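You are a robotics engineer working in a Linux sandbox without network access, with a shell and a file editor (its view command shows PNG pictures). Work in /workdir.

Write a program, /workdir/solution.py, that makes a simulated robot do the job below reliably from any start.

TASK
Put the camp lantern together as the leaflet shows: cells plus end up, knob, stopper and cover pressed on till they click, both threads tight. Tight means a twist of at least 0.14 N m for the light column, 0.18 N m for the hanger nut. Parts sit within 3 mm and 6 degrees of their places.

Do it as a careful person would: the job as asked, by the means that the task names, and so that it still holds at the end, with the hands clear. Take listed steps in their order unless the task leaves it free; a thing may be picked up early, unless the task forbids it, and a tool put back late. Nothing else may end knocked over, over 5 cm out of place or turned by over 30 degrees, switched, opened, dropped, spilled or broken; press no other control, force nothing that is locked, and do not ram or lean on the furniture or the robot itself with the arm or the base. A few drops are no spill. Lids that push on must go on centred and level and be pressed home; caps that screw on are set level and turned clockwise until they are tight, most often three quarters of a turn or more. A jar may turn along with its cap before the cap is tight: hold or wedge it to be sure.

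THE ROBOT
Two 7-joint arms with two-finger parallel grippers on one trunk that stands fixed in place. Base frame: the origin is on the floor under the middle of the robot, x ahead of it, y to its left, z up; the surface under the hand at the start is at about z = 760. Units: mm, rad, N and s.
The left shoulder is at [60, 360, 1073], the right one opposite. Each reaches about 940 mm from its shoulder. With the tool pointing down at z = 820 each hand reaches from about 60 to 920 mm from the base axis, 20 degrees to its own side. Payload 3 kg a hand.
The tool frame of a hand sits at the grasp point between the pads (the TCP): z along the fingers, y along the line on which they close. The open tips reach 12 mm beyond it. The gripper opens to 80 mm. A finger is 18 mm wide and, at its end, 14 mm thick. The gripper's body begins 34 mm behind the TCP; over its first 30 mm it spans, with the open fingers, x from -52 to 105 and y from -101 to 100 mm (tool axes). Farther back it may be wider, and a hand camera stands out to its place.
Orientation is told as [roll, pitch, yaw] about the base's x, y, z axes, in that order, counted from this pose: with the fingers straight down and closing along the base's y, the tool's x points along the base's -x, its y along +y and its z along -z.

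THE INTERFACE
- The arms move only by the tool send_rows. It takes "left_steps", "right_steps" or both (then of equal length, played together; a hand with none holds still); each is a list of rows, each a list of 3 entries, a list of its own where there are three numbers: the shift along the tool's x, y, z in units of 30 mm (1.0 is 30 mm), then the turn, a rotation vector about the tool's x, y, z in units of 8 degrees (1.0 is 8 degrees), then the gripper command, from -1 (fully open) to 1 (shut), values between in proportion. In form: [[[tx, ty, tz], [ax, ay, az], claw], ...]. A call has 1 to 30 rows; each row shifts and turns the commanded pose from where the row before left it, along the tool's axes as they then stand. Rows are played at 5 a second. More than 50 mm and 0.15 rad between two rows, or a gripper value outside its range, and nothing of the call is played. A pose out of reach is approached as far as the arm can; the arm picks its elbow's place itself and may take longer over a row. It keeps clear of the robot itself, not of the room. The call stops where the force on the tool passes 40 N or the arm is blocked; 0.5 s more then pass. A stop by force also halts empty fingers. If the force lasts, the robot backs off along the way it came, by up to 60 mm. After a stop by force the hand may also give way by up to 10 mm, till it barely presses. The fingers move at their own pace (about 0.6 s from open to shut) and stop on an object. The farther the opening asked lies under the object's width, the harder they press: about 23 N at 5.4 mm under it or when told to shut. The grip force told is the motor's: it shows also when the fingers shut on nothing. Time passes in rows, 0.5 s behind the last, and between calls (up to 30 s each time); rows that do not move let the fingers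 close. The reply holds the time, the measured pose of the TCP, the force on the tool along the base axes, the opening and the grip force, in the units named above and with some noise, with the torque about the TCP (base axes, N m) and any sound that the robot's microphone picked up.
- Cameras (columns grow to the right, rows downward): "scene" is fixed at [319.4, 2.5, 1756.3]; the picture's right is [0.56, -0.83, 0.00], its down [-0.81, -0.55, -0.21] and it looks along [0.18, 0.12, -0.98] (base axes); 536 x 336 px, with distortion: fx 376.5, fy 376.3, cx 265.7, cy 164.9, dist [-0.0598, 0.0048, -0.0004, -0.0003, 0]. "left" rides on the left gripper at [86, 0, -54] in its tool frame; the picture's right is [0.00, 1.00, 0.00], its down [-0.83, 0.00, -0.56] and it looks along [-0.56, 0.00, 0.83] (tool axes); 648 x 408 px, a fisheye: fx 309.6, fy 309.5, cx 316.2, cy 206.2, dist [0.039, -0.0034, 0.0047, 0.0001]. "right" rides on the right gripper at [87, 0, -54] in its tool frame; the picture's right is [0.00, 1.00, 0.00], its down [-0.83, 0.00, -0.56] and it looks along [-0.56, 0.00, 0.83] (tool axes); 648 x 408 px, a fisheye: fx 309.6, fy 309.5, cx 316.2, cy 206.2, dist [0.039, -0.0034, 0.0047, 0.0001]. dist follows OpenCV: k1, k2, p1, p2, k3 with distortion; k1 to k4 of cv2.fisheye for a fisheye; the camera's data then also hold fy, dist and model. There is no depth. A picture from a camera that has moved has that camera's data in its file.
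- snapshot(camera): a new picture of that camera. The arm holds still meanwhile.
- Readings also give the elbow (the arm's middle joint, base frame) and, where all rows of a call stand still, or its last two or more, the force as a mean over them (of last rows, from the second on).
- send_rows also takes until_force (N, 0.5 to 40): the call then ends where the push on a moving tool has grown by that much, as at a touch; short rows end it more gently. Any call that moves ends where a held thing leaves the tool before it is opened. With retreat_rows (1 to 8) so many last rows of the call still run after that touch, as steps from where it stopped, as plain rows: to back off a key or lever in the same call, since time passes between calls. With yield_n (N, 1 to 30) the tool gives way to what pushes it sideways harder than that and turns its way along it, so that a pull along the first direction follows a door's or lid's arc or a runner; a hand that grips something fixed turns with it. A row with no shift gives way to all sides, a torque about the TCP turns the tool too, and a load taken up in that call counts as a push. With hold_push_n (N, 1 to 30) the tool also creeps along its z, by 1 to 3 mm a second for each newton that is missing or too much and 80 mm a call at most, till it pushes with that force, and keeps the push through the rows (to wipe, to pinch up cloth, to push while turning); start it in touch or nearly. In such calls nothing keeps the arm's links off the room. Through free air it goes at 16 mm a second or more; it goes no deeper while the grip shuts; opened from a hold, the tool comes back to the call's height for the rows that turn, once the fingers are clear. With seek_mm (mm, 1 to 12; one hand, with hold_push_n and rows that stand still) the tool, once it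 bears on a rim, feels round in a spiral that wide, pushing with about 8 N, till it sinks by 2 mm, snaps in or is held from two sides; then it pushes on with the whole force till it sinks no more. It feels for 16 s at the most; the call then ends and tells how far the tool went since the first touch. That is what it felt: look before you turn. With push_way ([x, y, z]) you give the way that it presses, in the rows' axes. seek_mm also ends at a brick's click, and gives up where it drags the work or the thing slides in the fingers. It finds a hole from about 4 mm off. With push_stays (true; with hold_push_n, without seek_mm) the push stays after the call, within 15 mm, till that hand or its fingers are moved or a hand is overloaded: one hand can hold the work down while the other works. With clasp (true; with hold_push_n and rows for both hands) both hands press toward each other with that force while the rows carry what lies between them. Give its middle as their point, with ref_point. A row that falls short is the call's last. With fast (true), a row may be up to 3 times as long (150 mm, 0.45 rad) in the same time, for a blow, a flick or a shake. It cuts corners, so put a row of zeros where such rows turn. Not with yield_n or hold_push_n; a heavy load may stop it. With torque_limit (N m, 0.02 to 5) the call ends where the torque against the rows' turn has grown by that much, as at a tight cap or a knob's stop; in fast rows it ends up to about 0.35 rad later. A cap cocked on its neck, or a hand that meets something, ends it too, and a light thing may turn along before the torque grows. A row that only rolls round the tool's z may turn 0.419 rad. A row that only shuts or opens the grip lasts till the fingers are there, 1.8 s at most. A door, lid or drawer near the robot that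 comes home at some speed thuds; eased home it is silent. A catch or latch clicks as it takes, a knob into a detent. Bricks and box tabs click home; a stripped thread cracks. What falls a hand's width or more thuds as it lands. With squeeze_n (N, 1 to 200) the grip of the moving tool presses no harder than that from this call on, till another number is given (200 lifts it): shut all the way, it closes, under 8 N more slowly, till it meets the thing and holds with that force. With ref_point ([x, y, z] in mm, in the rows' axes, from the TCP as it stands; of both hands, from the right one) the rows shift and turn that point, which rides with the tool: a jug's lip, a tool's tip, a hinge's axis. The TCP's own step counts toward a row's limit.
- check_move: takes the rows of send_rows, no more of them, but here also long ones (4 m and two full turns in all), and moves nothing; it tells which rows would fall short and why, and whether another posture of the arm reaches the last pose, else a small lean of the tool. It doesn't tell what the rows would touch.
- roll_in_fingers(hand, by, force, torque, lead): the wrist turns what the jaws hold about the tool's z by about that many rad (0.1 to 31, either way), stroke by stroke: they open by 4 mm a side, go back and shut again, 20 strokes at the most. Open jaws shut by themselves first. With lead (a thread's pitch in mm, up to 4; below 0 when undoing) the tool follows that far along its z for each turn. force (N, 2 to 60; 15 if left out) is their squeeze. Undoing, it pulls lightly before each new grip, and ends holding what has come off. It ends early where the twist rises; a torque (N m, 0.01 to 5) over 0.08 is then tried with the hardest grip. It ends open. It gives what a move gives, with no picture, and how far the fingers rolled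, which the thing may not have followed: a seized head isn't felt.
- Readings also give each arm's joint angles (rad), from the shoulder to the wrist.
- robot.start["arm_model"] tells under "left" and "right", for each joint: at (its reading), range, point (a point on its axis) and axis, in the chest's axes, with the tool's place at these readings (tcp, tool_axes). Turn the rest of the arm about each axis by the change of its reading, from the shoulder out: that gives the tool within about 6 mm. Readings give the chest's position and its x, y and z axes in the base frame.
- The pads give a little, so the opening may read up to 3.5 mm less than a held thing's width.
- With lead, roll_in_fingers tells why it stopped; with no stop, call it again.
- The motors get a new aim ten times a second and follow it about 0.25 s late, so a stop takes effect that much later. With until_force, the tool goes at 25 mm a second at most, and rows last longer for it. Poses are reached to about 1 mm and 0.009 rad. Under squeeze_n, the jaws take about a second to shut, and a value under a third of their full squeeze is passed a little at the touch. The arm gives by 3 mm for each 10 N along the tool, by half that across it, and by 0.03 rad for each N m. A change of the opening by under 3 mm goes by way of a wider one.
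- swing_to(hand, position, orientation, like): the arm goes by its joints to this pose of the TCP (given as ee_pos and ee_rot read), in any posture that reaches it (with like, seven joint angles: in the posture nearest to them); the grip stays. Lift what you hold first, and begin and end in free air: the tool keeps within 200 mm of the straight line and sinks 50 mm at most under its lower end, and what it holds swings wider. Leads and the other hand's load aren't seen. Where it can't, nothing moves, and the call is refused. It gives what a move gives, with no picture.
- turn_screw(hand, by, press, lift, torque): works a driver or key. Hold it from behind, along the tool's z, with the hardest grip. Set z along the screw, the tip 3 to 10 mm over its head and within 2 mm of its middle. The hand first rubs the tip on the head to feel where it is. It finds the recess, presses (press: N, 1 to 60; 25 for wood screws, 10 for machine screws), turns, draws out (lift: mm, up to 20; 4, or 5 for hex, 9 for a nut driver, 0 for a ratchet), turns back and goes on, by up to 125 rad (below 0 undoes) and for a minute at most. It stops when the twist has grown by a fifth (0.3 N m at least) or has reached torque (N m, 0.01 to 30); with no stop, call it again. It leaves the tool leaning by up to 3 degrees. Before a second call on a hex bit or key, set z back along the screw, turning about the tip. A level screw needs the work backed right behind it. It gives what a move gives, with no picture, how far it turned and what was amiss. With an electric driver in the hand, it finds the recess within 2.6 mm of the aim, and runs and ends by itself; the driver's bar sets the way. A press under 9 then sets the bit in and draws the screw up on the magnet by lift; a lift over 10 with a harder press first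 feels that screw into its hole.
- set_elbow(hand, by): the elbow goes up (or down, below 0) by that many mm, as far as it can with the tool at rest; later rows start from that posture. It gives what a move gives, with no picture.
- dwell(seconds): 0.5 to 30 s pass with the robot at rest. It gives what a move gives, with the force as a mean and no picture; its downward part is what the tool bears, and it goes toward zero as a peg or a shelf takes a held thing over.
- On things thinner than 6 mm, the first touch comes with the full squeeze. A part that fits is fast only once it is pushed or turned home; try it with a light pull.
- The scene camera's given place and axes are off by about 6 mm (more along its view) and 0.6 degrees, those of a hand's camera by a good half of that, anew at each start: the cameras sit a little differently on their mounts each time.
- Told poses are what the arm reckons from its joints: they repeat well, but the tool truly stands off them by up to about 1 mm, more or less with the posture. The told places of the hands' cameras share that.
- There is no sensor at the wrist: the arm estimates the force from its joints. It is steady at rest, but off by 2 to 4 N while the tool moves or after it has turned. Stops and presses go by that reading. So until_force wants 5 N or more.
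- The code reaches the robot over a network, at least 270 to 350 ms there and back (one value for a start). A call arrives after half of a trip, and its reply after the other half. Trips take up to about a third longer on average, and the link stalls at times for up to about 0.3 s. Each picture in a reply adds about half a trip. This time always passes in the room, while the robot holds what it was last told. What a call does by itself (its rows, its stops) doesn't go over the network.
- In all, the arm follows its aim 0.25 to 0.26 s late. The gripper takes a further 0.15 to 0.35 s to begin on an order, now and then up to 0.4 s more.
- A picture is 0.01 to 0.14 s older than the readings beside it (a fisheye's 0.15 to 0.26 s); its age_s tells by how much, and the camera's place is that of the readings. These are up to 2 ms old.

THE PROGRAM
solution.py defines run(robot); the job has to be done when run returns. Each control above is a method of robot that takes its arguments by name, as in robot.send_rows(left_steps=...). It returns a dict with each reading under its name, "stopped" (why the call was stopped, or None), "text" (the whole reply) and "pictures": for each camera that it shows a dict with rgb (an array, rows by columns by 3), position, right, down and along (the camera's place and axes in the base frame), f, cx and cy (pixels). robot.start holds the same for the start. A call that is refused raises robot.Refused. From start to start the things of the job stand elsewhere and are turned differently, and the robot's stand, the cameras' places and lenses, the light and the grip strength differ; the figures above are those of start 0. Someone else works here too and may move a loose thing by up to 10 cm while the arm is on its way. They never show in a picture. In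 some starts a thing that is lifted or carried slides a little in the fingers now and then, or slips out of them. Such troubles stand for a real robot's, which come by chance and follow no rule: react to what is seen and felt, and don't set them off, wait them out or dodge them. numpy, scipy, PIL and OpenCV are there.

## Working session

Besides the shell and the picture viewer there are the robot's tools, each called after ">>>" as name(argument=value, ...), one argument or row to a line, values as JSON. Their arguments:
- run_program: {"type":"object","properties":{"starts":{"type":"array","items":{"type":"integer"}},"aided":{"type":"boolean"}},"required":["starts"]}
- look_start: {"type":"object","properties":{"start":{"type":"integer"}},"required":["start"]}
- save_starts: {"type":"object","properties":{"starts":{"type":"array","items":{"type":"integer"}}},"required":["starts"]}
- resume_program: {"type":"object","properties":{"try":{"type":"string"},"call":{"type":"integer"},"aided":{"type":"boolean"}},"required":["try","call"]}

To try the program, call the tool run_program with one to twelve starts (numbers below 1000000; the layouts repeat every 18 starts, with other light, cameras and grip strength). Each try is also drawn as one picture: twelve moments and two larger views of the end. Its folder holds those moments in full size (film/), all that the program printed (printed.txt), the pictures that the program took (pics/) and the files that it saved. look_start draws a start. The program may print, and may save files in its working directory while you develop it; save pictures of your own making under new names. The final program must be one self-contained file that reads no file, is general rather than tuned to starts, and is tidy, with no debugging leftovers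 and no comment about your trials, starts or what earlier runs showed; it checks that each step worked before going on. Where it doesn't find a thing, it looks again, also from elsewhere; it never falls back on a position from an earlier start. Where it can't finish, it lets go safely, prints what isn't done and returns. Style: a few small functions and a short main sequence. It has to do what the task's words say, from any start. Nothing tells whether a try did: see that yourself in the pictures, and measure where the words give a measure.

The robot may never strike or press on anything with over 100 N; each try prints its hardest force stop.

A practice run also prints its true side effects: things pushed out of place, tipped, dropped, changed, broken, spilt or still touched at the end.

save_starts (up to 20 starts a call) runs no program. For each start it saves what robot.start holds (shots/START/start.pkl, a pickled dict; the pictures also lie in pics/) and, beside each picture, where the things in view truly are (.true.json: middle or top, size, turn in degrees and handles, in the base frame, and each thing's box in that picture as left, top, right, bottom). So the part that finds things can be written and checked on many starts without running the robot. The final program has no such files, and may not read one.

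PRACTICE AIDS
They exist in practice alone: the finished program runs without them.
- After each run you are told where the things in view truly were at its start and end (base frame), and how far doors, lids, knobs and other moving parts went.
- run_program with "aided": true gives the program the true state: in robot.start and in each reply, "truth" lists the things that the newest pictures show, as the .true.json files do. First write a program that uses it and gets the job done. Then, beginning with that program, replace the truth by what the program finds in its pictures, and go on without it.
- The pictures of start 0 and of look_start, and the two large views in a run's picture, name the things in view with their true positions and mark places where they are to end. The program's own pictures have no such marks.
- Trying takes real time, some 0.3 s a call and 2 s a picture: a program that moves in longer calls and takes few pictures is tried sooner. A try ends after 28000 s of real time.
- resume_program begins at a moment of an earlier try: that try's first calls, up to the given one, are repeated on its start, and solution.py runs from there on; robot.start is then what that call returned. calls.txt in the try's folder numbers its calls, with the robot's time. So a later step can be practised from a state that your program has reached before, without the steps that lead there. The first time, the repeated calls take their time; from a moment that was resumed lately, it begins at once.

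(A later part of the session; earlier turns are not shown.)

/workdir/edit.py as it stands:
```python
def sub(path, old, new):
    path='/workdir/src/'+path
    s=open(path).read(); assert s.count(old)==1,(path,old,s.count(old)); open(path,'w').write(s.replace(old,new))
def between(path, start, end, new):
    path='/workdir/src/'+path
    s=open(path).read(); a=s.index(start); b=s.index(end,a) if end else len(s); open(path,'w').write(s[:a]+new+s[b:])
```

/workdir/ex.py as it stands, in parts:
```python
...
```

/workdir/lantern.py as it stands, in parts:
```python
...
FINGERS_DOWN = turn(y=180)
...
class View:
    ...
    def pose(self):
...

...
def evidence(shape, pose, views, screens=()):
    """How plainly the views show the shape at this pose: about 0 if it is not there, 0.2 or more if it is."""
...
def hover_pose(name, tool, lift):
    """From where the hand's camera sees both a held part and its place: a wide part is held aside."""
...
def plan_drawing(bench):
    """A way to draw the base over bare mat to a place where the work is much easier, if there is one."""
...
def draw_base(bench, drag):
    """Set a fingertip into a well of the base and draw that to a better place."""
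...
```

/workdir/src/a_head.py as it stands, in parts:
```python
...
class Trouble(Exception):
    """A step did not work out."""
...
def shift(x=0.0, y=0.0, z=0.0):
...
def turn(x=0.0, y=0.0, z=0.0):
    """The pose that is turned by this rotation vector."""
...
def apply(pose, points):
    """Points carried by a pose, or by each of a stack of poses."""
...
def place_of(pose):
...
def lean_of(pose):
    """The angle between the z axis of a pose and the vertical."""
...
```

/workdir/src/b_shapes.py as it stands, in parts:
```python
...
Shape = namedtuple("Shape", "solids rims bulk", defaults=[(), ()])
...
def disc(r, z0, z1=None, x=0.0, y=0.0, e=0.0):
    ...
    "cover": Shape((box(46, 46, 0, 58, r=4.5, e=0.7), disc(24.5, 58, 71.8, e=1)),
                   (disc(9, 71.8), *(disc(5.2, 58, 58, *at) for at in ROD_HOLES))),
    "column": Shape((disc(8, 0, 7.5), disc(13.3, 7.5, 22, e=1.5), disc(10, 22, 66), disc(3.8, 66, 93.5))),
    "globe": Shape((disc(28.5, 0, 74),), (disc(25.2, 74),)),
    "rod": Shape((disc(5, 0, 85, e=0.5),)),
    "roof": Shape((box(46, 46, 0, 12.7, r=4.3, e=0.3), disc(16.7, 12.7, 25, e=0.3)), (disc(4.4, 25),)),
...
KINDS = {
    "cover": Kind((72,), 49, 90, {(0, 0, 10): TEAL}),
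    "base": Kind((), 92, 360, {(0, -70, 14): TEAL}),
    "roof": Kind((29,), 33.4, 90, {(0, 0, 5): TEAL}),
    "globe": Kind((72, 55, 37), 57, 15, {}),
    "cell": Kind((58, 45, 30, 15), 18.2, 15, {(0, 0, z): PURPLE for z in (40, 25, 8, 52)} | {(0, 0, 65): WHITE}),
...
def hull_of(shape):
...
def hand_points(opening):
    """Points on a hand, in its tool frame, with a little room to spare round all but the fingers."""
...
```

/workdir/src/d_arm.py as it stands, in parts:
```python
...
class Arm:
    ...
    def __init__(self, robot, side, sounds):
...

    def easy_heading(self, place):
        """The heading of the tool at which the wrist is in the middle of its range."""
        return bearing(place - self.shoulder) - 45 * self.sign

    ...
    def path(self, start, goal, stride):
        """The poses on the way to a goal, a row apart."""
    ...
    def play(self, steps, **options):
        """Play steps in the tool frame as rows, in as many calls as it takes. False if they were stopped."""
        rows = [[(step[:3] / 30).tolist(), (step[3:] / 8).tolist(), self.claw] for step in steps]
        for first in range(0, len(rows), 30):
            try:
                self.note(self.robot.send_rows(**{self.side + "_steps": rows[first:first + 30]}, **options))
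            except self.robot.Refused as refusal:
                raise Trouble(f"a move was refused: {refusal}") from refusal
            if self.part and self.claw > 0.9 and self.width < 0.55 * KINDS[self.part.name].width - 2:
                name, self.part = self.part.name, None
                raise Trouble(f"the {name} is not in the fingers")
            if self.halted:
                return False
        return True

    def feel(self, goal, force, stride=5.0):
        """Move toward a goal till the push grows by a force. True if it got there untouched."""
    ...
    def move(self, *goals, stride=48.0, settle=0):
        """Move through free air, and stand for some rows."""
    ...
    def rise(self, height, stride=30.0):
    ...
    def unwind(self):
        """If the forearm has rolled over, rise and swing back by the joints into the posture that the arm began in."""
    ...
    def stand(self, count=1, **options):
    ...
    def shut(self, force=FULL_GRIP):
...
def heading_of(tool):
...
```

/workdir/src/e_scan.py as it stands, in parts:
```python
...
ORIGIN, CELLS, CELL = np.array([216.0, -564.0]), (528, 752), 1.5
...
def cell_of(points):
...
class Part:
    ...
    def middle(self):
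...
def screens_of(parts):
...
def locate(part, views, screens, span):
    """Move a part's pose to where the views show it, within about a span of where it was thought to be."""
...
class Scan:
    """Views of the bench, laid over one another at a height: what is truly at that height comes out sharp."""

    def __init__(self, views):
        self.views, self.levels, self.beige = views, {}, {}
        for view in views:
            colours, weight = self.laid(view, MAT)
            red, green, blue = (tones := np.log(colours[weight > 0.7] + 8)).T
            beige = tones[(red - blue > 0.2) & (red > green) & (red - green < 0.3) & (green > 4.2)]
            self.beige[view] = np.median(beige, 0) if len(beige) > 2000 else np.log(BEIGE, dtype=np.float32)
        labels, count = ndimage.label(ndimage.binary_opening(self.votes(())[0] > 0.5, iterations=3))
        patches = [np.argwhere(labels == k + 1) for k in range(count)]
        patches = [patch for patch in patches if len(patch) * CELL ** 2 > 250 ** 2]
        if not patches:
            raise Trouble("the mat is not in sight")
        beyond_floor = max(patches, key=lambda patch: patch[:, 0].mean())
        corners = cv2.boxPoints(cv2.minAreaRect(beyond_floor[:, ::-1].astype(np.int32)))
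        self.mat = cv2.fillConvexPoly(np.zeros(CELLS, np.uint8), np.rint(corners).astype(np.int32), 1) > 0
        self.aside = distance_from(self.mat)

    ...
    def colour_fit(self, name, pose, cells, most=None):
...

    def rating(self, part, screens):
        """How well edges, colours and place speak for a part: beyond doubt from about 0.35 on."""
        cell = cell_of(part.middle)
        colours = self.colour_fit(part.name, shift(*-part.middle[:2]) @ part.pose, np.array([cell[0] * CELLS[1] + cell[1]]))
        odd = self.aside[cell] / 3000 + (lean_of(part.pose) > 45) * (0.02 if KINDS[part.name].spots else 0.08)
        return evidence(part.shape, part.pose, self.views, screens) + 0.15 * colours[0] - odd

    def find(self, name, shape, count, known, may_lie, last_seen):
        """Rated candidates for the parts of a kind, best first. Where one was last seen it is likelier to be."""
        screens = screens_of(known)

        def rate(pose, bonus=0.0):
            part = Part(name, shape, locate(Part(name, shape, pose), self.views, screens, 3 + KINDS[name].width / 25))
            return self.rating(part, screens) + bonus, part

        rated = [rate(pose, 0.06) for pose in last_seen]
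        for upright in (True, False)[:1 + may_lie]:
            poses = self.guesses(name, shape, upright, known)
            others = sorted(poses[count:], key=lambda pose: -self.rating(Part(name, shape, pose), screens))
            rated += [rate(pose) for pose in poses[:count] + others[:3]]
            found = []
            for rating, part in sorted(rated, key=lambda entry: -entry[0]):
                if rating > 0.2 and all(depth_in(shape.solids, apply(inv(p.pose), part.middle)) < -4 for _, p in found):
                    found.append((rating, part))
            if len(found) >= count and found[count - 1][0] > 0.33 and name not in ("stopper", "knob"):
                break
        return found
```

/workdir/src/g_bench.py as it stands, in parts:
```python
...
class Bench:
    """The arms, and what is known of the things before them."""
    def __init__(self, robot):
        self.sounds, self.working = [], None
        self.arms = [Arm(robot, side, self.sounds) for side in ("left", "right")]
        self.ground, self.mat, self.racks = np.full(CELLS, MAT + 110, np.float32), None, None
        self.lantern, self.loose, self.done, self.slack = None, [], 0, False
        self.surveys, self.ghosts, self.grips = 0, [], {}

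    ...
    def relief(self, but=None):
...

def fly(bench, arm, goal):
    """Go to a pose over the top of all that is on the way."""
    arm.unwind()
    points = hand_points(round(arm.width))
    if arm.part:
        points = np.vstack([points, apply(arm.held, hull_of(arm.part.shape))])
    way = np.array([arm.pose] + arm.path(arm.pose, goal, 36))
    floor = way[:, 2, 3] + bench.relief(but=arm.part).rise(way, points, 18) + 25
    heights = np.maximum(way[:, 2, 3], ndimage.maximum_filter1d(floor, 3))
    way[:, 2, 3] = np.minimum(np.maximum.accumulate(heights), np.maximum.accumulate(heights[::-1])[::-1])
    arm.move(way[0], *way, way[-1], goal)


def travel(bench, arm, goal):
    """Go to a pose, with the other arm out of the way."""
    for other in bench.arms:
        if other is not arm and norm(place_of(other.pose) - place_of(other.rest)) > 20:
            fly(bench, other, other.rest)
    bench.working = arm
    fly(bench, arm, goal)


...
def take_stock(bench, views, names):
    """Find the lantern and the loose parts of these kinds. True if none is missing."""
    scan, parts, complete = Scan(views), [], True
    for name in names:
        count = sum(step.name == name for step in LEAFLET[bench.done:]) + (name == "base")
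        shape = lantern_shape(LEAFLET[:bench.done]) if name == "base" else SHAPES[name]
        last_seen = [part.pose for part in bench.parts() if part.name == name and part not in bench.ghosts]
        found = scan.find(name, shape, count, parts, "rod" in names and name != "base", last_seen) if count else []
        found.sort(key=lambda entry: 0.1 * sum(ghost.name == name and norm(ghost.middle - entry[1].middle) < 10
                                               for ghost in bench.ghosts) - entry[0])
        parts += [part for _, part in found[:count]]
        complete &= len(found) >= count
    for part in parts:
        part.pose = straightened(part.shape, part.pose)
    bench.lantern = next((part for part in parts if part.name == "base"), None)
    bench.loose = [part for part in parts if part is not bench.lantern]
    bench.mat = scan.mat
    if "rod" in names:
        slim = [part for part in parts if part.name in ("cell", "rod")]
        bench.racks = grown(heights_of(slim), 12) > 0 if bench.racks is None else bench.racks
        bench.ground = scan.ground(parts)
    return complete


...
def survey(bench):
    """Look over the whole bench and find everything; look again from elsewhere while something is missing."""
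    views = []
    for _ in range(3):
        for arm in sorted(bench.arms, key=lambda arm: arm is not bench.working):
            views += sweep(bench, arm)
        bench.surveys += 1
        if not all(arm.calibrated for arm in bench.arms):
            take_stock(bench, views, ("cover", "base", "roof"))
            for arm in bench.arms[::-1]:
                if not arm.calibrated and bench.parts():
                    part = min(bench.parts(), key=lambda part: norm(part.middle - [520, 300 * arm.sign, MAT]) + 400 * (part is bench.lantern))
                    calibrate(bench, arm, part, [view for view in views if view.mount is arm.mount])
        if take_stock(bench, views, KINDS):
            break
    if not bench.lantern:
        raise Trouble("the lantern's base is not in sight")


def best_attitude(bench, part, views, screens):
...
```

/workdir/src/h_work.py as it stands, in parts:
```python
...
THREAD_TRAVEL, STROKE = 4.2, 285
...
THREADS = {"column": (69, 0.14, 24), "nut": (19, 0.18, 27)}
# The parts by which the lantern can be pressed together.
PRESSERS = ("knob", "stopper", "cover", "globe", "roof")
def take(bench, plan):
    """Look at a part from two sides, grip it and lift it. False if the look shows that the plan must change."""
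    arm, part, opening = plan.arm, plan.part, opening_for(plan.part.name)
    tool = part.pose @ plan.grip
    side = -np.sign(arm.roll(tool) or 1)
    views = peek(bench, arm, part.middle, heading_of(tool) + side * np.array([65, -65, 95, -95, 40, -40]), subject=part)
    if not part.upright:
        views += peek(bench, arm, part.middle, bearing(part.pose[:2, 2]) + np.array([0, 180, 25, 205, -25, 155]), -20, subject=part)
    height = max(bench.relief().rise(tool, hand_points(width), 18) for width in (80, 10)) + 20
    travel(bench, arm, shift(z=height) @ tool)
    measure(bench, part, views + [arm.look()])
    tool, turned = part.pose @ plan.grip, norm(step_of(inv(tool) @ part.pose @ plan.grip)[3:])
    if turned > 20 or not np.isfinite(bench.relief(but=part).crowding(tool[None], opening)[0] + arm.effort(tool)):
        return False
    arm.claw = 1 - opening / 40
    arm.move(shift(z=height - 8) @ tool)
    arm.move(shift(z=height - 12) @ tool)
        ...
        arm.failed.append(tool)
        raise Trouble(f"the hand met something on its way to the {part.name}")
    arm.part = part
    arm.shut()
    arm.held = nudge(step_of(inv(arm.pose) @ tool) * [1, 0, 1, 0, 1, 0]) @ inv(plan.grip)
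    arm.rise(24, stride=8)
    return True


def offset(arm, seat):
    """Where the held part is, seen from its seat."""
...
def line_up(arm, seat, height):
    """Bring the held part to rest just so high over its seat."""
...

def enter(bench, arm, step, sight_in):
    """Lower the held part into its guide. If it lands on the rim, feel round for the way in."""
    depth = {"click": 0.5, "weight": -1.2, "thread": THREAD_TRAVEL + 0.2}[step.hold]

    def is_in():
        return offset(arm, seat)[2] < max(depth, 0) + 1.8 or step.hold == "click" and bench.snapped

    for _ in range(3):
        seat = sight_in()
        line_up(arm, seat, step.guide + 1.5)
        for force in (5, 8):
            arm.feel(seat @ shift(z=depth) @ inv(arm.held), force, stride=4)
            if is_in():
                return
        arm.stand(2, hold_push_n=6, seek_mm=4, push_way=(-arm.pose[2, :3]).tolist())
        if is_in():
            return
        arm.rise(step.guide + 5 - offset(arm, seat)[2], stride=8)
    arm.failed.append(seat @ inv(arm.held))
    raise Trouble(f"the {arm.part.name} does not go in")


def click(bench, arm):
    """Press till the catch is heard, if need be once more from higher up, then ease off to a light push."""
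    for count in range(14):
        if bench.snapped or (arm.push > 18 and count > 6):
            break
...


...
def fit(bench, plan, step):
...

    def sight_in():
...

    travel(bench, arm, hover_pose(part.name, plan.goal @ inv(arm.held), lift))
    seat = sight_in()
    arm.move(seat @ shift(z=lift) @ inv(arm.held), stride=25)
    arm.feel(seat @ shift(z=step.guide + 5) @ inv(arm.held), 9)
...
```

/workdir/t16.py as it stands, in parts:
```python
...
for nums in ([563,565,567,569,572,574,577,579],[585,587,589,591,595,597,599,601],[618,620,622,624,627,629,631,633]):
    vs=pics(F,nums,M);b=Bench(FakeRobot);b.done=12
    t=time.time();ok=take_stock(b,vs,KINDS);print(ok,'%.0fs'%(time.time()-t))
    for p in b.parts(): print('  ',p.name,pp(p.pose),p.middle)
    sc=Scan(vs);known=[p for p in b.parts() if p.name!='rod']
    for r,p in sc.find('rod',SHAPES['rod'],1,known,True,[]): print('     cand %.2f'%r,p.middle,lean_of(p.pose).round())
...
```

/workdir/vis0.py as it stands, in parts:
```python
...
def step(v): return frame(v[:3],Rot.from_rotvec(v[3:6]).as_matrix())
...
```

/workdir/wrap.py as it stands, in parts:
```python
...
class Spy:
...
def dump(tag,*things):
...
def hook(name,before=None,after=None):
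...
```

View /workdir/v/a.png

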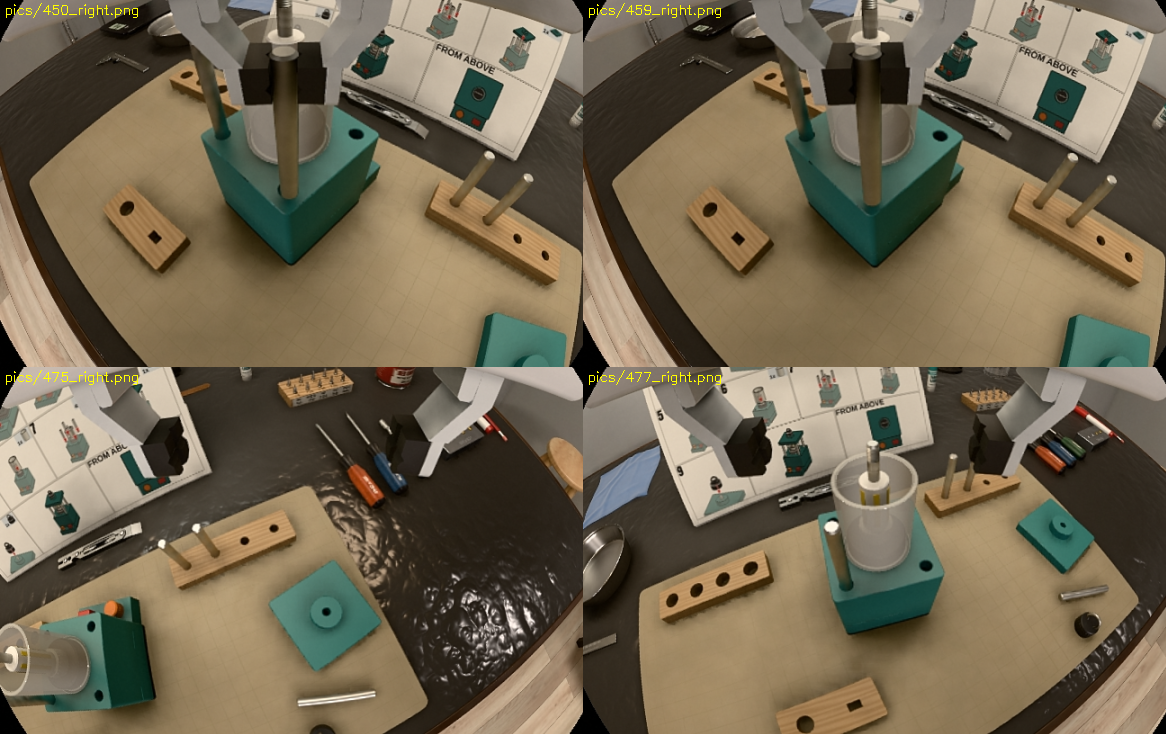

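```bash
cd /workdir; for r in 035 047; do for d in runs/${r}_*; do echo $d $(stat -c %y $d/solution.py | cut -c12-19) $(stat -c %y $d/printed.txt | cut -c12-19) $(stat -c %y $d/film.png | cut -c12-19) $(wc -l < $d/calls.txt) $(tail -1 $d/calls.txt); done; done; ls runs | tr '\n' ' '
cat > e1.py <<'EOF'
from edit import *
sub('b_shapes.py','"rod": Shape((disc(5, 0, 85, e=0.5),)),','"rod": Shape((disc(5, 1.15, 83.85), disc(3.85, 0, 85))),')
sub('b_shapes.py','disc(5.2, 58, 58, *at)','disc(5.4, 58, 58, *at)')
sub('d_arm.py','''            if self.part and self.claw > 0.9 and self.width < 0.55 * KINDS[self.part.name].width - 2:
                name, self.part = self.part.name, None
                raise Trouble(f"the {name} is not in the fingers")
''','''            if self.part and self.claw > 0.9 and not self.holds(self.part):
                name, self.part = self.part.name, None
                raise Trouble(f"the {name} has left the fingers")
''')
sub('d_arm.py','''    def easy_heading(self, place):''','''    def holds(self, part):
        return self.width > 0.55 * KINDS[part.name].width - 2

    def easy_heading(self, place):''')
sub('h_work.py','''    arm.part = part
    arm.shut()
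''','''    arm.shut()
    if not arm.holds(part):
        bench.ghosts.append(part)
        raise Trouble(f"the fingers found no {part.name}")
    arm.part = part
''')
sub('e_scan.py','''        odd = self.aside[cell] / 3000 + (lean_of(part.pose) > 45) * (0.02 if KINDS[part.name].spots else 0.08)
''','''        odd = self.aside[cell] / 3000 + (lean_of(part.pose) > 45) * (0.02 if KINDS[part.name].spots else 0.08)
        if part.name == "rod" and not part.upright:
            odd += max(0, *(evidence(part.shape, part.pose @ shift(z=z), self.views, screens) for z in (-90, 90)))
''')
sub('e_scan.py','''        """How well edges, colours and place speak for a part: beyond doubt from about 0.35 on."""''',
'''        """How well edges, colours and place speak for a part: beyond doubt from about 0.35 on.
        Edges that run on beyond the ends of a fallen rod belong to something else."""''')
between('g_bench.py','def fly(','def travel(','''def rise_needed(bench, arm, poses, margin):
    """How far the hand and what it holds would have to rise from these poses to clear all within a margin."""
    points = hand_points(round(arm.width))
    if arm.part:
        points = np.vstack([points, apply(arm.held, hull_of(arm.part.shape))])
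    return bench.relief(but=arm.part).rise(poses, points, margin)


def fly(bench, arm, goal):
    """Go to a pose over the top of all that is on the way."""
    arm.unwind()
    way = np.array([arm.pose] + arm.path(arm.pose, goal, 36))
    floor = way[:, 2, 3] + rise_needed(bench, arm, way, 18) + 25
    heights = np.maximum(way[:, 2, 3], ndimage.maximum_filter1d(floor, 3))
    way[:, 2, 3] = np.minimum(np.maximum.accumulate(heights), np.maximum.accumulate(heights[::-1])[::-1])
    arm.move(way[0], *way, way[-1], goal)


''')
sub('h_work.py','''    travel(bench, arm, hover_pose(part.name, plan.goal @ inv(arm.held), lift))
    seat = sight_in()
''','''    hover = hover_pose(part.name, plan.goal @ inv(arm.held), lift)
    extra = max(0, rise_needed(bench, arm, hover, 7) + 12)
    lift += extra
    travel(bench, arm, shift(z=extra) @ hover)
    seat = sight_in()
''')
between('h_work.py','def enter(','def click(','''def enter(bench, arm, step, sight_in):
    """Lower the held part into its guide. If it lands on the rim, look again and aim a little aside.
    Only a short part can feel round for the way in: a long one would swing in the fingers."""
    depth = {"click": 0.5, "weight": -1.2, "thread": THREAD_TRAVEL + 0.2}[step.hold]
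    short = norm(place_of(arm.held)) < 35

    def is_in():
        return offset(arm, seat)[2] < max(depth, 0) + 1.8 or step.hold == "click" and bench.snapped

    for aim in AIMS[:3 if short else None]:
        seat = shift(*apply(turn(z=heading_of(arm.pose)), (*aim, 0))) @ sight_in()
        line_up(arm, seat, step.guide + 1.5)
        for force in (5, 8):
            arm.feel(seat @ shift(z=depth) @ inv(arm.held), force, stride=4)
            if is_in():
                return
        if short:
            arm.stand(2, hold_push_n=6, seek_mm=4, push_way=(-arm.pose[2, :3]).tolist())
            if is_in():
                return
        arm.rise(step.guide + 5 - offset(arm, seat)[2], stride=8)
    arm.failed.append(seat @ inv(arm.held))
    raise Trouble(f"the {arm.part.name} does not go in")


''')
sub('h_work.py','''# The parts by which''','''# Where to aim in turn, along and across the camera's line of sight, while a part does not find its guide.
AIMS = ((0, 0), (1, 0), (-1, 0), (0, 1), (0, -1), (2, 0), (-2, 0), (1.2, 1.2), (-1.2, -1.2), (1.2, -1.2), (-1.2, 1.2))
# The parts by which''')
EOF
python e1.py && ./build.sh && sed -i 's/^    T=shift(586.*/    q=min((p for r,p in sc.find("rod",SHAPES["rod"],1,known,True,[])),key=lambda p:norm(p.middle-[586,-278,771]));q.pose=straightened(q.shape,q.pose)/' t16.py && python t16.py
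```

```text
runs/035_start38 12:44:58 13:27:41 00:00:00 696 696 1244.7 s send_rows
runs/035_start39 12:44:59 13:34:07 00:00:00 869 869 1447.1 s send_rows
runs/035_start43 12:44:59 12:53:24 00:00:00 126 126 277.4 s send_rows
runs/035_start53 12:44:59 13:58:17 00:00:00 1144 1144 2215.2 s send_rows
runs/047_start41 16:37:17 17:11:17 00:00:00 484 484 1207.2 s send_rows
runs/047_start42 16:37:17 17:06:34 00:00:00 637 637 1220.2 s send_rows
runs/047_start48 16:37:19 16:52:17 00:00:00 310 310 668.2 s send_rows
runs/047_start56 16:37:20 17:14:06 00:00:00 665 665 1524.2 s send_rows
002_start1 003_start0 004_start0 005_start0 006_start4 007_start0 008_start16 009_start1 010_start1 011_start1 012_start1 013_start1 014_start1 015_start1 016_start1 017_start1 018_start1 019_start1 020_start1 021_start1 022_start1 023_start1 024_start1 025_start1 026_start1 027_start1 028_start18 028_start19 028_start20 028_start21 028_start22 028_start23 028_start24 028_start25 028_start26 028_start27 028_start28 028_start29 029_start30 029_start31 029_start32 029_start33 029_start34 029_start35 030_start1 030_start12 030_start13 030_start17 031_start13 032_start13 033_start13 034_start21 034_start25 034_start33 034_start34 035_start38 035_start39 035_start43 035_start53 036_start53 037_start39 038_start53 039_start53 040_start53 041_start53 042_start53 043_start53 044_start43 045_start38 046_start38 047_start41 047_start42 047_start48 047_start56 048_start53 049_start53 True 32s
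   base [713.7 -47.8 770.9] yaw 80.3 lean 0.0 [713.7  -47.84 864.75]
   roof [ 675.2 -306.2  766. ] yaw 9.2 lean 0.0 [ 675.23 -306.21  778.5 ]
   nut [ 552.7 -244.7  770.1] yaw -6.0 lean 0.0 [ 552.72 -244.69  777.61]
   rod [ 573.  -317.2  771.1] yaw 72.6 lean 88.0 [ 585.7  -276.7   772.53]
     cand 0.24 [ 585.7  -276.7   772.53] 88.0
   true [ 585.7  -276.7   772.53] 0.24 ev 0.20 [array([159., 149., 131.], dtype=float32), array([222., 216., 199.], dtype=float32), array([165., 152., 127.], dtype=float32)]
   plan rod right [ 675.8 -173.2  766. ] yaw 45.0 lean 0.0 14.325511017884299 40.01097087408684 48.00000000000002 1s
True 32s
   base [714.7 -49.  766. ] yaw -9.4 lean 0.0 [714.74 -48.95 859.9 ]
   roof [ 675.6 -308.8  766. ] yaw 9.3 lean 0.0 [ 675.61 -308.77  778.5 ]
   nut [ 553.3 -245.9  766. ] yaw 1.4 lean 0.0 [ 553.31 -245.87  773.5 ]
   rod [488.8 -88.9 760. ] yaw -0.2 lean 0.0 [488.83 -88.89 802.5 ]
     cand 0.22 [488.83 -88.89 801.83] 10.0
     cand 0.21 [796.3  -27.94 801.42] 3.0
     cand 0.21 [ 586.32 -280.08  766.7 ] 90.0
   true [ 586.32 -280.08  766.7 ] 0.21 ev 0.17 [array([136., 124., 102.], dtype=float32), array([123., 111.,  87.], dtype=float32), array([151., 137., 114.], dtype=float32)]
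there is no way to fit the rod 4s
True 32s
   base [714.6 -49.4 766. ] yaw 80.3 lean 0.0 [714.56 -49.42 859.9 ]
   roof [ 676.  -309.2  766. ] yaw 9.2 lean 0.0 [ 675.99 -309.25  778.5 ]
   nut [ 553.1 -245.8  766. ] yaw -0.1 lean 0.0 [ 553.13 -245.76  773.5 ]
   rod [844.  146.8 766. ] yaw -3.0 lean 0.0 [843.98 146.79 808.5 ]
     cand 0.29 [842.81 146.26 811.42] 3.0
     cand 0.22 [850.37 -59.43 800.34] 5.0
     cand 0.20 [ 586.14 -279.1   769.47] 93.0
   true [ 586.14 -279.1   769.47] 0.20 ev 0.19 [array([149., 139., 123.], dtype=float32), array([181., 172., 159.], dtype=float32), array([147., 133., 109.], dtype=float32)]
there is no way to fit the rod 4s
```

```bash
cd /workdir; cat > e2.py <<'EOF'
from edit import *
between('e_scan.py','    def rating(','        rated = [rate(pose, 0.06)','''    def rating(self, part, screens):
        """How well edges, colours and place speak for a part: beyond doubt from about 0.35 on."""
        cell = cell_of(part.middle)
        colours = self.colour_fit(part.name, shift(*-part.middle[:2]) @ part.pose, np.array([cell[0] * CELLS[1] + cell[1]]))[0]
        odd = self.aside[cell] / 3000 + (lean_of(part.pose) > 45) * (0.02 if KINDS[part.name].spots else 0.08)
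        if part.name == "rod" and not part.upright:
            # It mirrors the room, so its colour tells nothing. Edges that run on beyond its ends are another thing's.
            colours = 0.9
            odd += max(0, *(evidence(part.shape, part.pose @ shift(z=z), self.views, screens) for z in (-90, 90)))
        return evidence(part.shape, part.pose, self.views, screens) + 0.15 * colours - odd

    def find(self, name, shape, count, known, may_lie, last_seen):
        """Rated candidates for the parts of a kind, best first. Where one was last seen it is likelier to be;
        what looked the same at the first survey and was taken for no part then is less likely to be one."""
        screens = screens_of(known)

        def rate(pose, seen_there=False):
            part = Part(name, shape, locate(Part(name, shape, pose), self.views, screens, 3 + KINDS[name].width / 25))
            stale = np.clip(evidence(shape, part.pose, self.first_views), 0, 0.12) if self.first_views else 0
            return self.rating(part, screens) + (0.06 if seen_there else -stale), part

''')
sub('e_scan.py','rate(pose, 0.06) for pose','rate(pose, True) for pose')
sub('e_scan.py','''    def __init__(self, views):
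        self.views, self.levels, self.beige = views, {}, {}''','''    def __init__(self, views, first_views=()):
        self.views, self.first_views, self.levels, self.beige = views, first_views, {}, {}''')
sub('g_bench.py','Scan(views), [], True','Scan(views, bench.first_views), [], True')
sub('g_bench.py','self.surveys, self.ghosts, self.grips = 0, [], {}','self.surveys, self.first_views, self.ghosts, self.grips = 0, [], [], {}')
sub('g_bench.py','''        raise Trouble("the lantern's base is not in sight")
''','''        raise Trouble("the lantern's base is not in sight")
    bench.first_views = bench.first_views or views
''')
sub('d_arm.py','''                name, self.part = self.part.name, None
                raise Trouble(f"the {name} has left the fingers")''','''                lost, self.part = self.part, None
                lost.pose = self.pose @ self.held
                raise Trouble(f"the {lost.name} has left the fingers")''')
EOF
python e2.py && ./build.sh && sed -i 's/b=Bench(FakeRobot);b.done=12/b=Bench(FakeRobot);b.done=12;b.first_views=pics(F,[4,6,9,11,15,18,20,23],M)/; s/sc=Scan(vs)/sc=Scan(vs,b.first_views)/' t16.py && python t16.py
cat > solution.py <<'EOF'
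import sys; sys.path.insert(0,'/workdir')
from ex import *
def run(robot):
    spy=Spy(robot);b=L.Bench(spy);L.survey(b)
    for k in range(3):
        dump('drag',b)
        d=L.plan_drawing(b)
        if not d.arm: break
        print('hook lean',lean_of(b.lantern.pose@d.hook@FINGERS_DOWN),'heading',heading_of(b.lantern.pose@d.hook))
        try: L.draw_base(b,d)
        except Trouble as t: print(t);break
EOF
```

```text
True 41s
   base [713.7 -47.8 770.9] yaw 80.3 lean 0.0 [713.7  -47.84 864.75]
   roof [ 675.2 -306.2  766. ] yaw 9.2 lean 0.0 [ 675.23 -306.21  778.5 ]
   nut [ 552.7 -244.7  770.1] yaw -6.0 lean 0.0 [ 552.72 -244.69  777.61]
   rod [ 573.  -317.2  771.1] yaw 72.6 lean 88.0 [ 585.7  -276.7   772.53]
     cand 0.26 [ 585.7  -276.7   772.53] 88.0
   true [ 585.7  -276.7   772.53] 0.27 ev 0.20 [array([159., 149., 131.], dtype=float32), array([222., 216., 199.], dtype=float32), array([165., 152., 127.], dtype=float32)]
   plan rod right [ 675.8 -173.2  766. ] yaw 45.0 lean 0.0 14.325511017884299 40.01097087408684 48.00000000000002 1s
True 38s
   base [714.7 -49.  766. ] yaw -9.4 lean 0.0 [714.74 -48.95 859.9 ]
   roof [784.  -55.9 767.4] yaw -5.1 lean 7.0 [784.13 -54.36 779.78]
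   nut [ 553.3 -245.9  766. ] yaw 1.4 lean 0.0 [ 553.31 -245.87  773.5 ]
   rod [ 601.2 -240.3  766.6] yaw -110.5 lean 89.8 [ 586.32 -280.08  766.7 ]
     cand 0.22 [ 586.32 -280.08  766.7 ] 90.0
   true [ 586.32 -280.08  766.7 ] 0.23 ev 0.17 [array([136., 124., 102.], dtype=float32), array([123., 111.,  87.], dtype=float32), array([151., 137., 114.], dtype=float32)]
there is no way to fit the rod 4s
True 39s
   base [714.6 -49.4 766. ] yaw 80.3 lean 0.0 [714.56 -49.42 859.9 ]
   roof [ 675.9 -309.3  776.4] yaw 9.2 lean 177.8 [ 676.02 -309.8   763.89]
   nut [ 553.1 -245.8  766. ] yaw -0.1 lean 0.0 [ 553.13 -245.76  773.5 ]
   rod [ 599.1 -238.7  771.9] yaw 72.2 lean 93.3 [ 586.14 -279.1   769.47]
     cand 0.23 [ 586.14 -279.1   769.47] 93.0
   true [ 586.14 -279.1   769.47] 0.25 ev 0.19 [array([149., 139., 123.], dtype=float32), array([181., 172., 159.], dtype=float32), array([147., 133., 109.], dtype=float32)]
there is no way to fit the rod 4s
```

>>> run_program(
  starts=[48,41],
  aided=true,
)

```text
start 48: the program ran to its end; ended at 170 s after 65 calls; force stops 0; side effects: none; picture: runs/050_start48/film.png
truly, at the start (base frame, mm): lantern base middle [824.0, -59.0, 785.0], turned -5.0 degrees; purple cell middle [759.0, 223.0, 799.0], turned -30.0 degrees; purple cell middle [792.0, 159.0, 799.0], turned -90.0 degrees; purple cell middle [792.0, 121.0, 799.0], turned -90.0 degrees; purple cell middle [792.0, 83.0, 799.0], turned -90.0 degrees; frosted globe middle [538.0, -95.0, 803.0], turned -71.0 degrees; guard rod middle [792.0, -183.0, 808.0], turned -90.0 degrees; guard rod middle [792.0, -221.0, 808.0], turned -90.0 degrees; guard rod middle [792.0, -259.0, 808.0], turned -90.0 degrees; guard rod middle [792.0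, -297.0, 808.0], turned -90.0 degrees; lantern roof middle [684.0, -218.0, 778.0], turned -143.0 degrees; dimmer knob middle [546.0, -218.0, 774.0], turned 162.0 degrees; port stopper middle [505.0, -34.0, 770.0], turned -147.0 degrees; battery cover middle [560.0, 211.0, 802.0], turned 163.0 degrees; light column middle [506.0, 36.0, 807.0], turned -38.0 degrees; hanger nut middle [698.0, -362.0, 783.0], turned -21.0 degrees
truly, at the end (base frame, mm): lantern base middle [696.0, -68.0, 785.0], turned -30.0 degrees; purple cell middle [759.0, 223.0, 799.0], turned -30.0 degrees; purple cell middle [792.0, 159.0, 799.0], turned -90.0 degrees; purple cell middle [792.0, 121.0, 799.0], turned -90.0 degrees; purple cell middle [792.0, 83.0, 799.0], turned -90.0 degrees; frosted globe middle [538.0, -95.0, 803.0], turned -71.0 degrees; guard rod middle [792.0, -183.0, 808.0], turned -90.0 degrees; guard rod middle [792.0, -221.0, 808.0], turned -90.0 degrees; guard rod middle [792.0, -259.0, 808.0], turned -90.0 degrees; guard rod middle [792.0, -297.0, 808.0], turned -90.0 degrees; lantern roof middle [684.0, -218.0, 778.0], turned -143.0 degrees; dimmer knob middle [546.0, -218.0, 774.0], turned 162.0 degrees; port stopper middle [505.0, -34.0, 770.0], turned -147.0 degrees; battery cover middle [560.0, 211.0, 802.0], turned 163.0 degrees; light column middle [506.0, 36.0, 807.0], turned -38.0 degrees; hanger nut middle [698.0, -362.0, 783.0], turned -21.0 degrees
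[26 43s] stock True 14s cpu
[38 77s] mount [1.35, 1.12, 1.41, 0.3, 0.32, -0.0] support 0.89 8
[51 105s] mount [1.54, -2.14, 1.7, -0.47, 0.22, -0.05] support 0.89 8
[51 105s] stock True 48s cpu
       base [826.1 -44.3 766. ] y-5.1 l0.0 0.46
       cover [560.7 210.7 766. ] y73.1 l0.0 0.51
       roof [ 684.8 -219.2  766. ] y36.7 l0.0 0.52
       globe [538.5 -95.6 766. ] y0.1 l0.0 0.43
       cell [760.2 222.5 766. ] y0.0 l0.0 0.45
       cell [793.   82.1 766. ] y0.0 l0.0 0.37
       cell [792.6 120.4 766. ] y-0.0 l0.0 0.33
       cell [793.2 158.6 766. ] y4.0 l0.0 0.32
       stopper [505.3 -34.5 760. ] y33.7 l0.0 0.40
       knob [ 546.4 -218.8  766. ] y0.1 l0.0 0.46
       column [506.1  35.2 760. ] y-0.0 l0.0 0.41
       nut [ 698.5 -363.7  766. ] y-3.0 l0.0 0.42
       rod [ 792.6 -260.6  766. ] y0.0 l0.0 0.42
       rod [ 792.6 -298.7  766. ] y0.0 l0.0 0.42
       rod [ 793.1 -184.2  766. ] y3.0 l0.0 0.39
       rod [ 793.2 -222.5  766. ] y0.0 l0.0 0.39
[51 105s] drawing ('right', array([-21., -21.,   0.]), array([-130.,    0.,    0.]), '[700.1 -50.4 766. ] y-19.0 l0.0') 7.4
hook lean 25.000000000000004 heading 160.0
[58 154s]   track [826.4 -44.  765.5] y-4.9 l0.1 moved [ 0.  0.  0.  0.  0. -0.] sup 0.90 | err [ 1.  -0.9 -0.5] yaw -5.0 tilt 0
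[60 158s]   lined [-0.   0.2  8.5]
[61 160s]   feel 5 TOUCH short [ 0.4 -0.3  3. ] F [-0.9  0.3  0.9]
[62 167s]   feel 12 free short [-0.5  1.3  1.4] F [5.1 0.5 2.3]
[65 169s]   track [705.1 -54.9 766. ] y-29.8 l0.1 moved [  6.9  -3.9   0.5   0.   -0.  -10.5] sup 0.93 | err [ 1.1 -0.8  0. ] yaw -30.0 tilt 0
[65 169s] drawing None 2.2

start 41: the program ran to its end; ended at 215 s after 95 calls; force stops 0; side effects: none; picture: runs/050_start41/film.png
truly, at the start (base frame, mm): lantern base middle [787.0, -38.0, 785.0], turned 159.0 degrees; purple cell middle [792.0, 247.0, 799.0], turned -90.0 degrees; purple cell middle [792.0, 209.0, 799.0], turned -90.0 degrees; purple cell middle [792.0, 171.0, 799.0], turned -90.0 degrees; purple cell middle [792.0, 133.0, 799.0], turned -90.0 degrees; frosted globe middle [509.0, -155.0, 801.0], turned 49.0 degrees; guard rod middle [792.0, -133.0, 808.0], turned -90.0 degrees; guard rod middle [792.0, -171.0, 808.0], turned -90.0 degrees; guard rod middle [792.0, -209.0, 808.0], turned -90.0 degrees; guard rod middle [792.0, -247.0, 808.0], turned -90.0 degrees; lantern roof middle [585.0, -289.0, 778.0], turned -15.0 degrees; dimmer knob middle [721.0, -218.0, 774.0], turned -72.0 degrees; port stopper middle [681.0, -135.0, 776.0], turned 98.0 degrees; battery cover middle [620.0, 271.0, 802.0], turned 70.0 degrees; light column middle [578.0, -60.0, 813.0], turned -56.0 degrees; hanger nut middle [707.0, -290.0, 783.0], turned -76.0 degrees
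truly, at the end (base frame, mm): lantern base middle [690.0, 0.0, 785.0], turned -176.0 degrees; purple cell middle [792.0, 247.0, 799.0], turned -90.0 degrees; purple cell middle [792.0, 209.0, 799.0], turned -90.0 degrees; purple cell middle [792.0, 171.0, 799.0], turned -90.0 degrees; purple cell middle [792.0, 133.0, 799.0], turned -90.0 degrees; frosted globe middle [509.0, -155.0, 801.0], turned 49.0 degrees; guard rod middle [792.0, -133.0, 808.0], turned -90.0 degrees; guard rod middle [792.0, -171.0, 808.0], turned -90.0 degrees; guard rod middle [792.0, -209.0, 808.0], turned -90.0 degrees; guard rod middle [792.0, -247.0, 808.0], turned -90.0 degrees; lantern roof middle [585.0, -289.0, 778.0], turned -15.0 degrees; dimmer knob middle [721.0, -218.0, 774.0], turned -72.0 degrees; port stopper middle [681.0, -135.0, 776.0], turned 98.0 degrees; battery cover middle [620.0, 271.0, 802.0], turned 70.0 degrees; light column middle [578.0, -60.0, 813.0], turned -56.0 degrees; hanger nut middle [707.0, -290.0, 783.0], turned -76.0 degrees
. ] y75.1 l0.0 0.41
       globe [ 515.5 -154.9  765.2] y178.2 l9.8 0.38
       cell [790.1 132.2 766. ] y0.0 l0.0 0.33
       cell [790.1 169.9 766. ] y0.0 l0.0 0.33
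       cell [790.7 246.2 766. ] y-1.0 l0.0 0.32
       cell [790.3 208.1 766. ] y0.0 l0.0 0.30
       stopper [ 680.5 -135.   766. ] y99.7 l0.0 0.38
       knob [ 720.8 -217.7  766. ] y0.0 l0.0 0.39
       column [577.4 -59.7 766. ] y2.5 l0.0 0.37
       nut [ 706.4 -289.9  766. ] y-4.0 l0.0 0.41
       rod [ 790.6 -246.7  766. ] y0.0 l0.0 0.35
       rod [ 789.6 -132.3  770.7] y0.0 l0.0 0.35
       rod [ 790.3 -170.9  769.1] y-1.0 l0.0 0.34
       rod [ 790.1 -209.1  770.7] y0.0 l0.0 0.33
[51 108s] drawing ('left', array([ 21., -21.,   0.]), array([-99.6,  83.6,   0. ]), '[683.8  32.1 766. ] y166.0 l0.0') 5.6
hook lean 24.99999999999999 heading -40.0
[57 148s]   track [780.8 -53.8 765.2] y159.4 l0.3 moved [-0.  0. -0. -0.  0. -0.] sup 0.84 | err [-0.6 -0.8 -0.8] yaw 159.0 tilt 0
[62 157s]   lined [0.3 0.4 6.9]
[63 159s]   feel 5 free short [-0.1  0.1  2.5] F [-1.3 -1.1  1.7]
[64 163s]   feel 12 TOUCH short [ 57.3 -49.5   1.5] F [-0.2  0.9  0.7]
[67 165s]   track [742.1 -19.  765.5] y165.6 l0.3 moved [-1.9 -0.4  0.3  0.  -0.   2.6] sup 0.86 | err [-0.  -0.5 -0.5] yaw 165.0 tilt 0
[67 165s] drawing ('left', array([ 21., -21.,   0.]), array([-84.6, -30.8,   0. ]), '[666.4 -41.7 765.5] y-171.1 l0.3') 5.4
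hook lean 25.000000000000004 heading -160.00000000000003
[73 176s]   track [741.8 -18.6 765.6] y165.5 l0.1 moved [ 0. -0.  0. -0. -0.  0.] sup 0.90 | err [-0.2 -0.1 -0.4] yaw 165.0 tilt 0
[77 184s]   lined [ 0.2 -0.1  7.5]
[78 186s]   feel 5 TOUCH short [ 0.2 -0.3  2.6] F [-0.9  1.8  1.5]
[79 188s]   feel 12 TOUCH short [72.9 27.  -0.2] F [ 0.1 -1.9 -0.5]
[82 190s]   track [731.6 -21.6 765.7] y170.7 l0.1 moved [-0.1  0.2  0.1 -0.   0.   1.8] sup 0.90 | err [-0.8 -0.9 -0.3] yaw 171.0 tilt 0
[82 190s] drawing ('left', array([ 21., -21.,   0.]), array([-50.,   0.,   0.]), '[685.4 -18.4 765.7] y-179.8 l0.1') 5.3
hook lean 24.99999999999999 heading -1.3502745089626394e-15
[88 202s]   track [731.7 -21.5 765.6] y170.8 l0.2 moved [ 0.  0. -0.  0.  0. -0.] sup 0.87 | err [-0.8 -0.8 -0.4] yaw 171.0 tilt 0
[90 206s]   lined [-0.  -0.   9.3]
[91 209s]   feel 5 TOUCH short [0.8 0.2 2.8] F [-0.1  1.9  1.6]
[92 212s]   feel 12 free short [ 1.3 -0.2  1.6] F [ 4.7 -2.1  3.5]
[95 214s]   track [690.5 -16.5 765.3] y-176.0 l0.2 moved [-3.9 -2.1 -0.3  0.  -0.   3.8] sup 0.88 | err [-0.6 -0.6 -0.6] yaw -176.0 tilt 0
```

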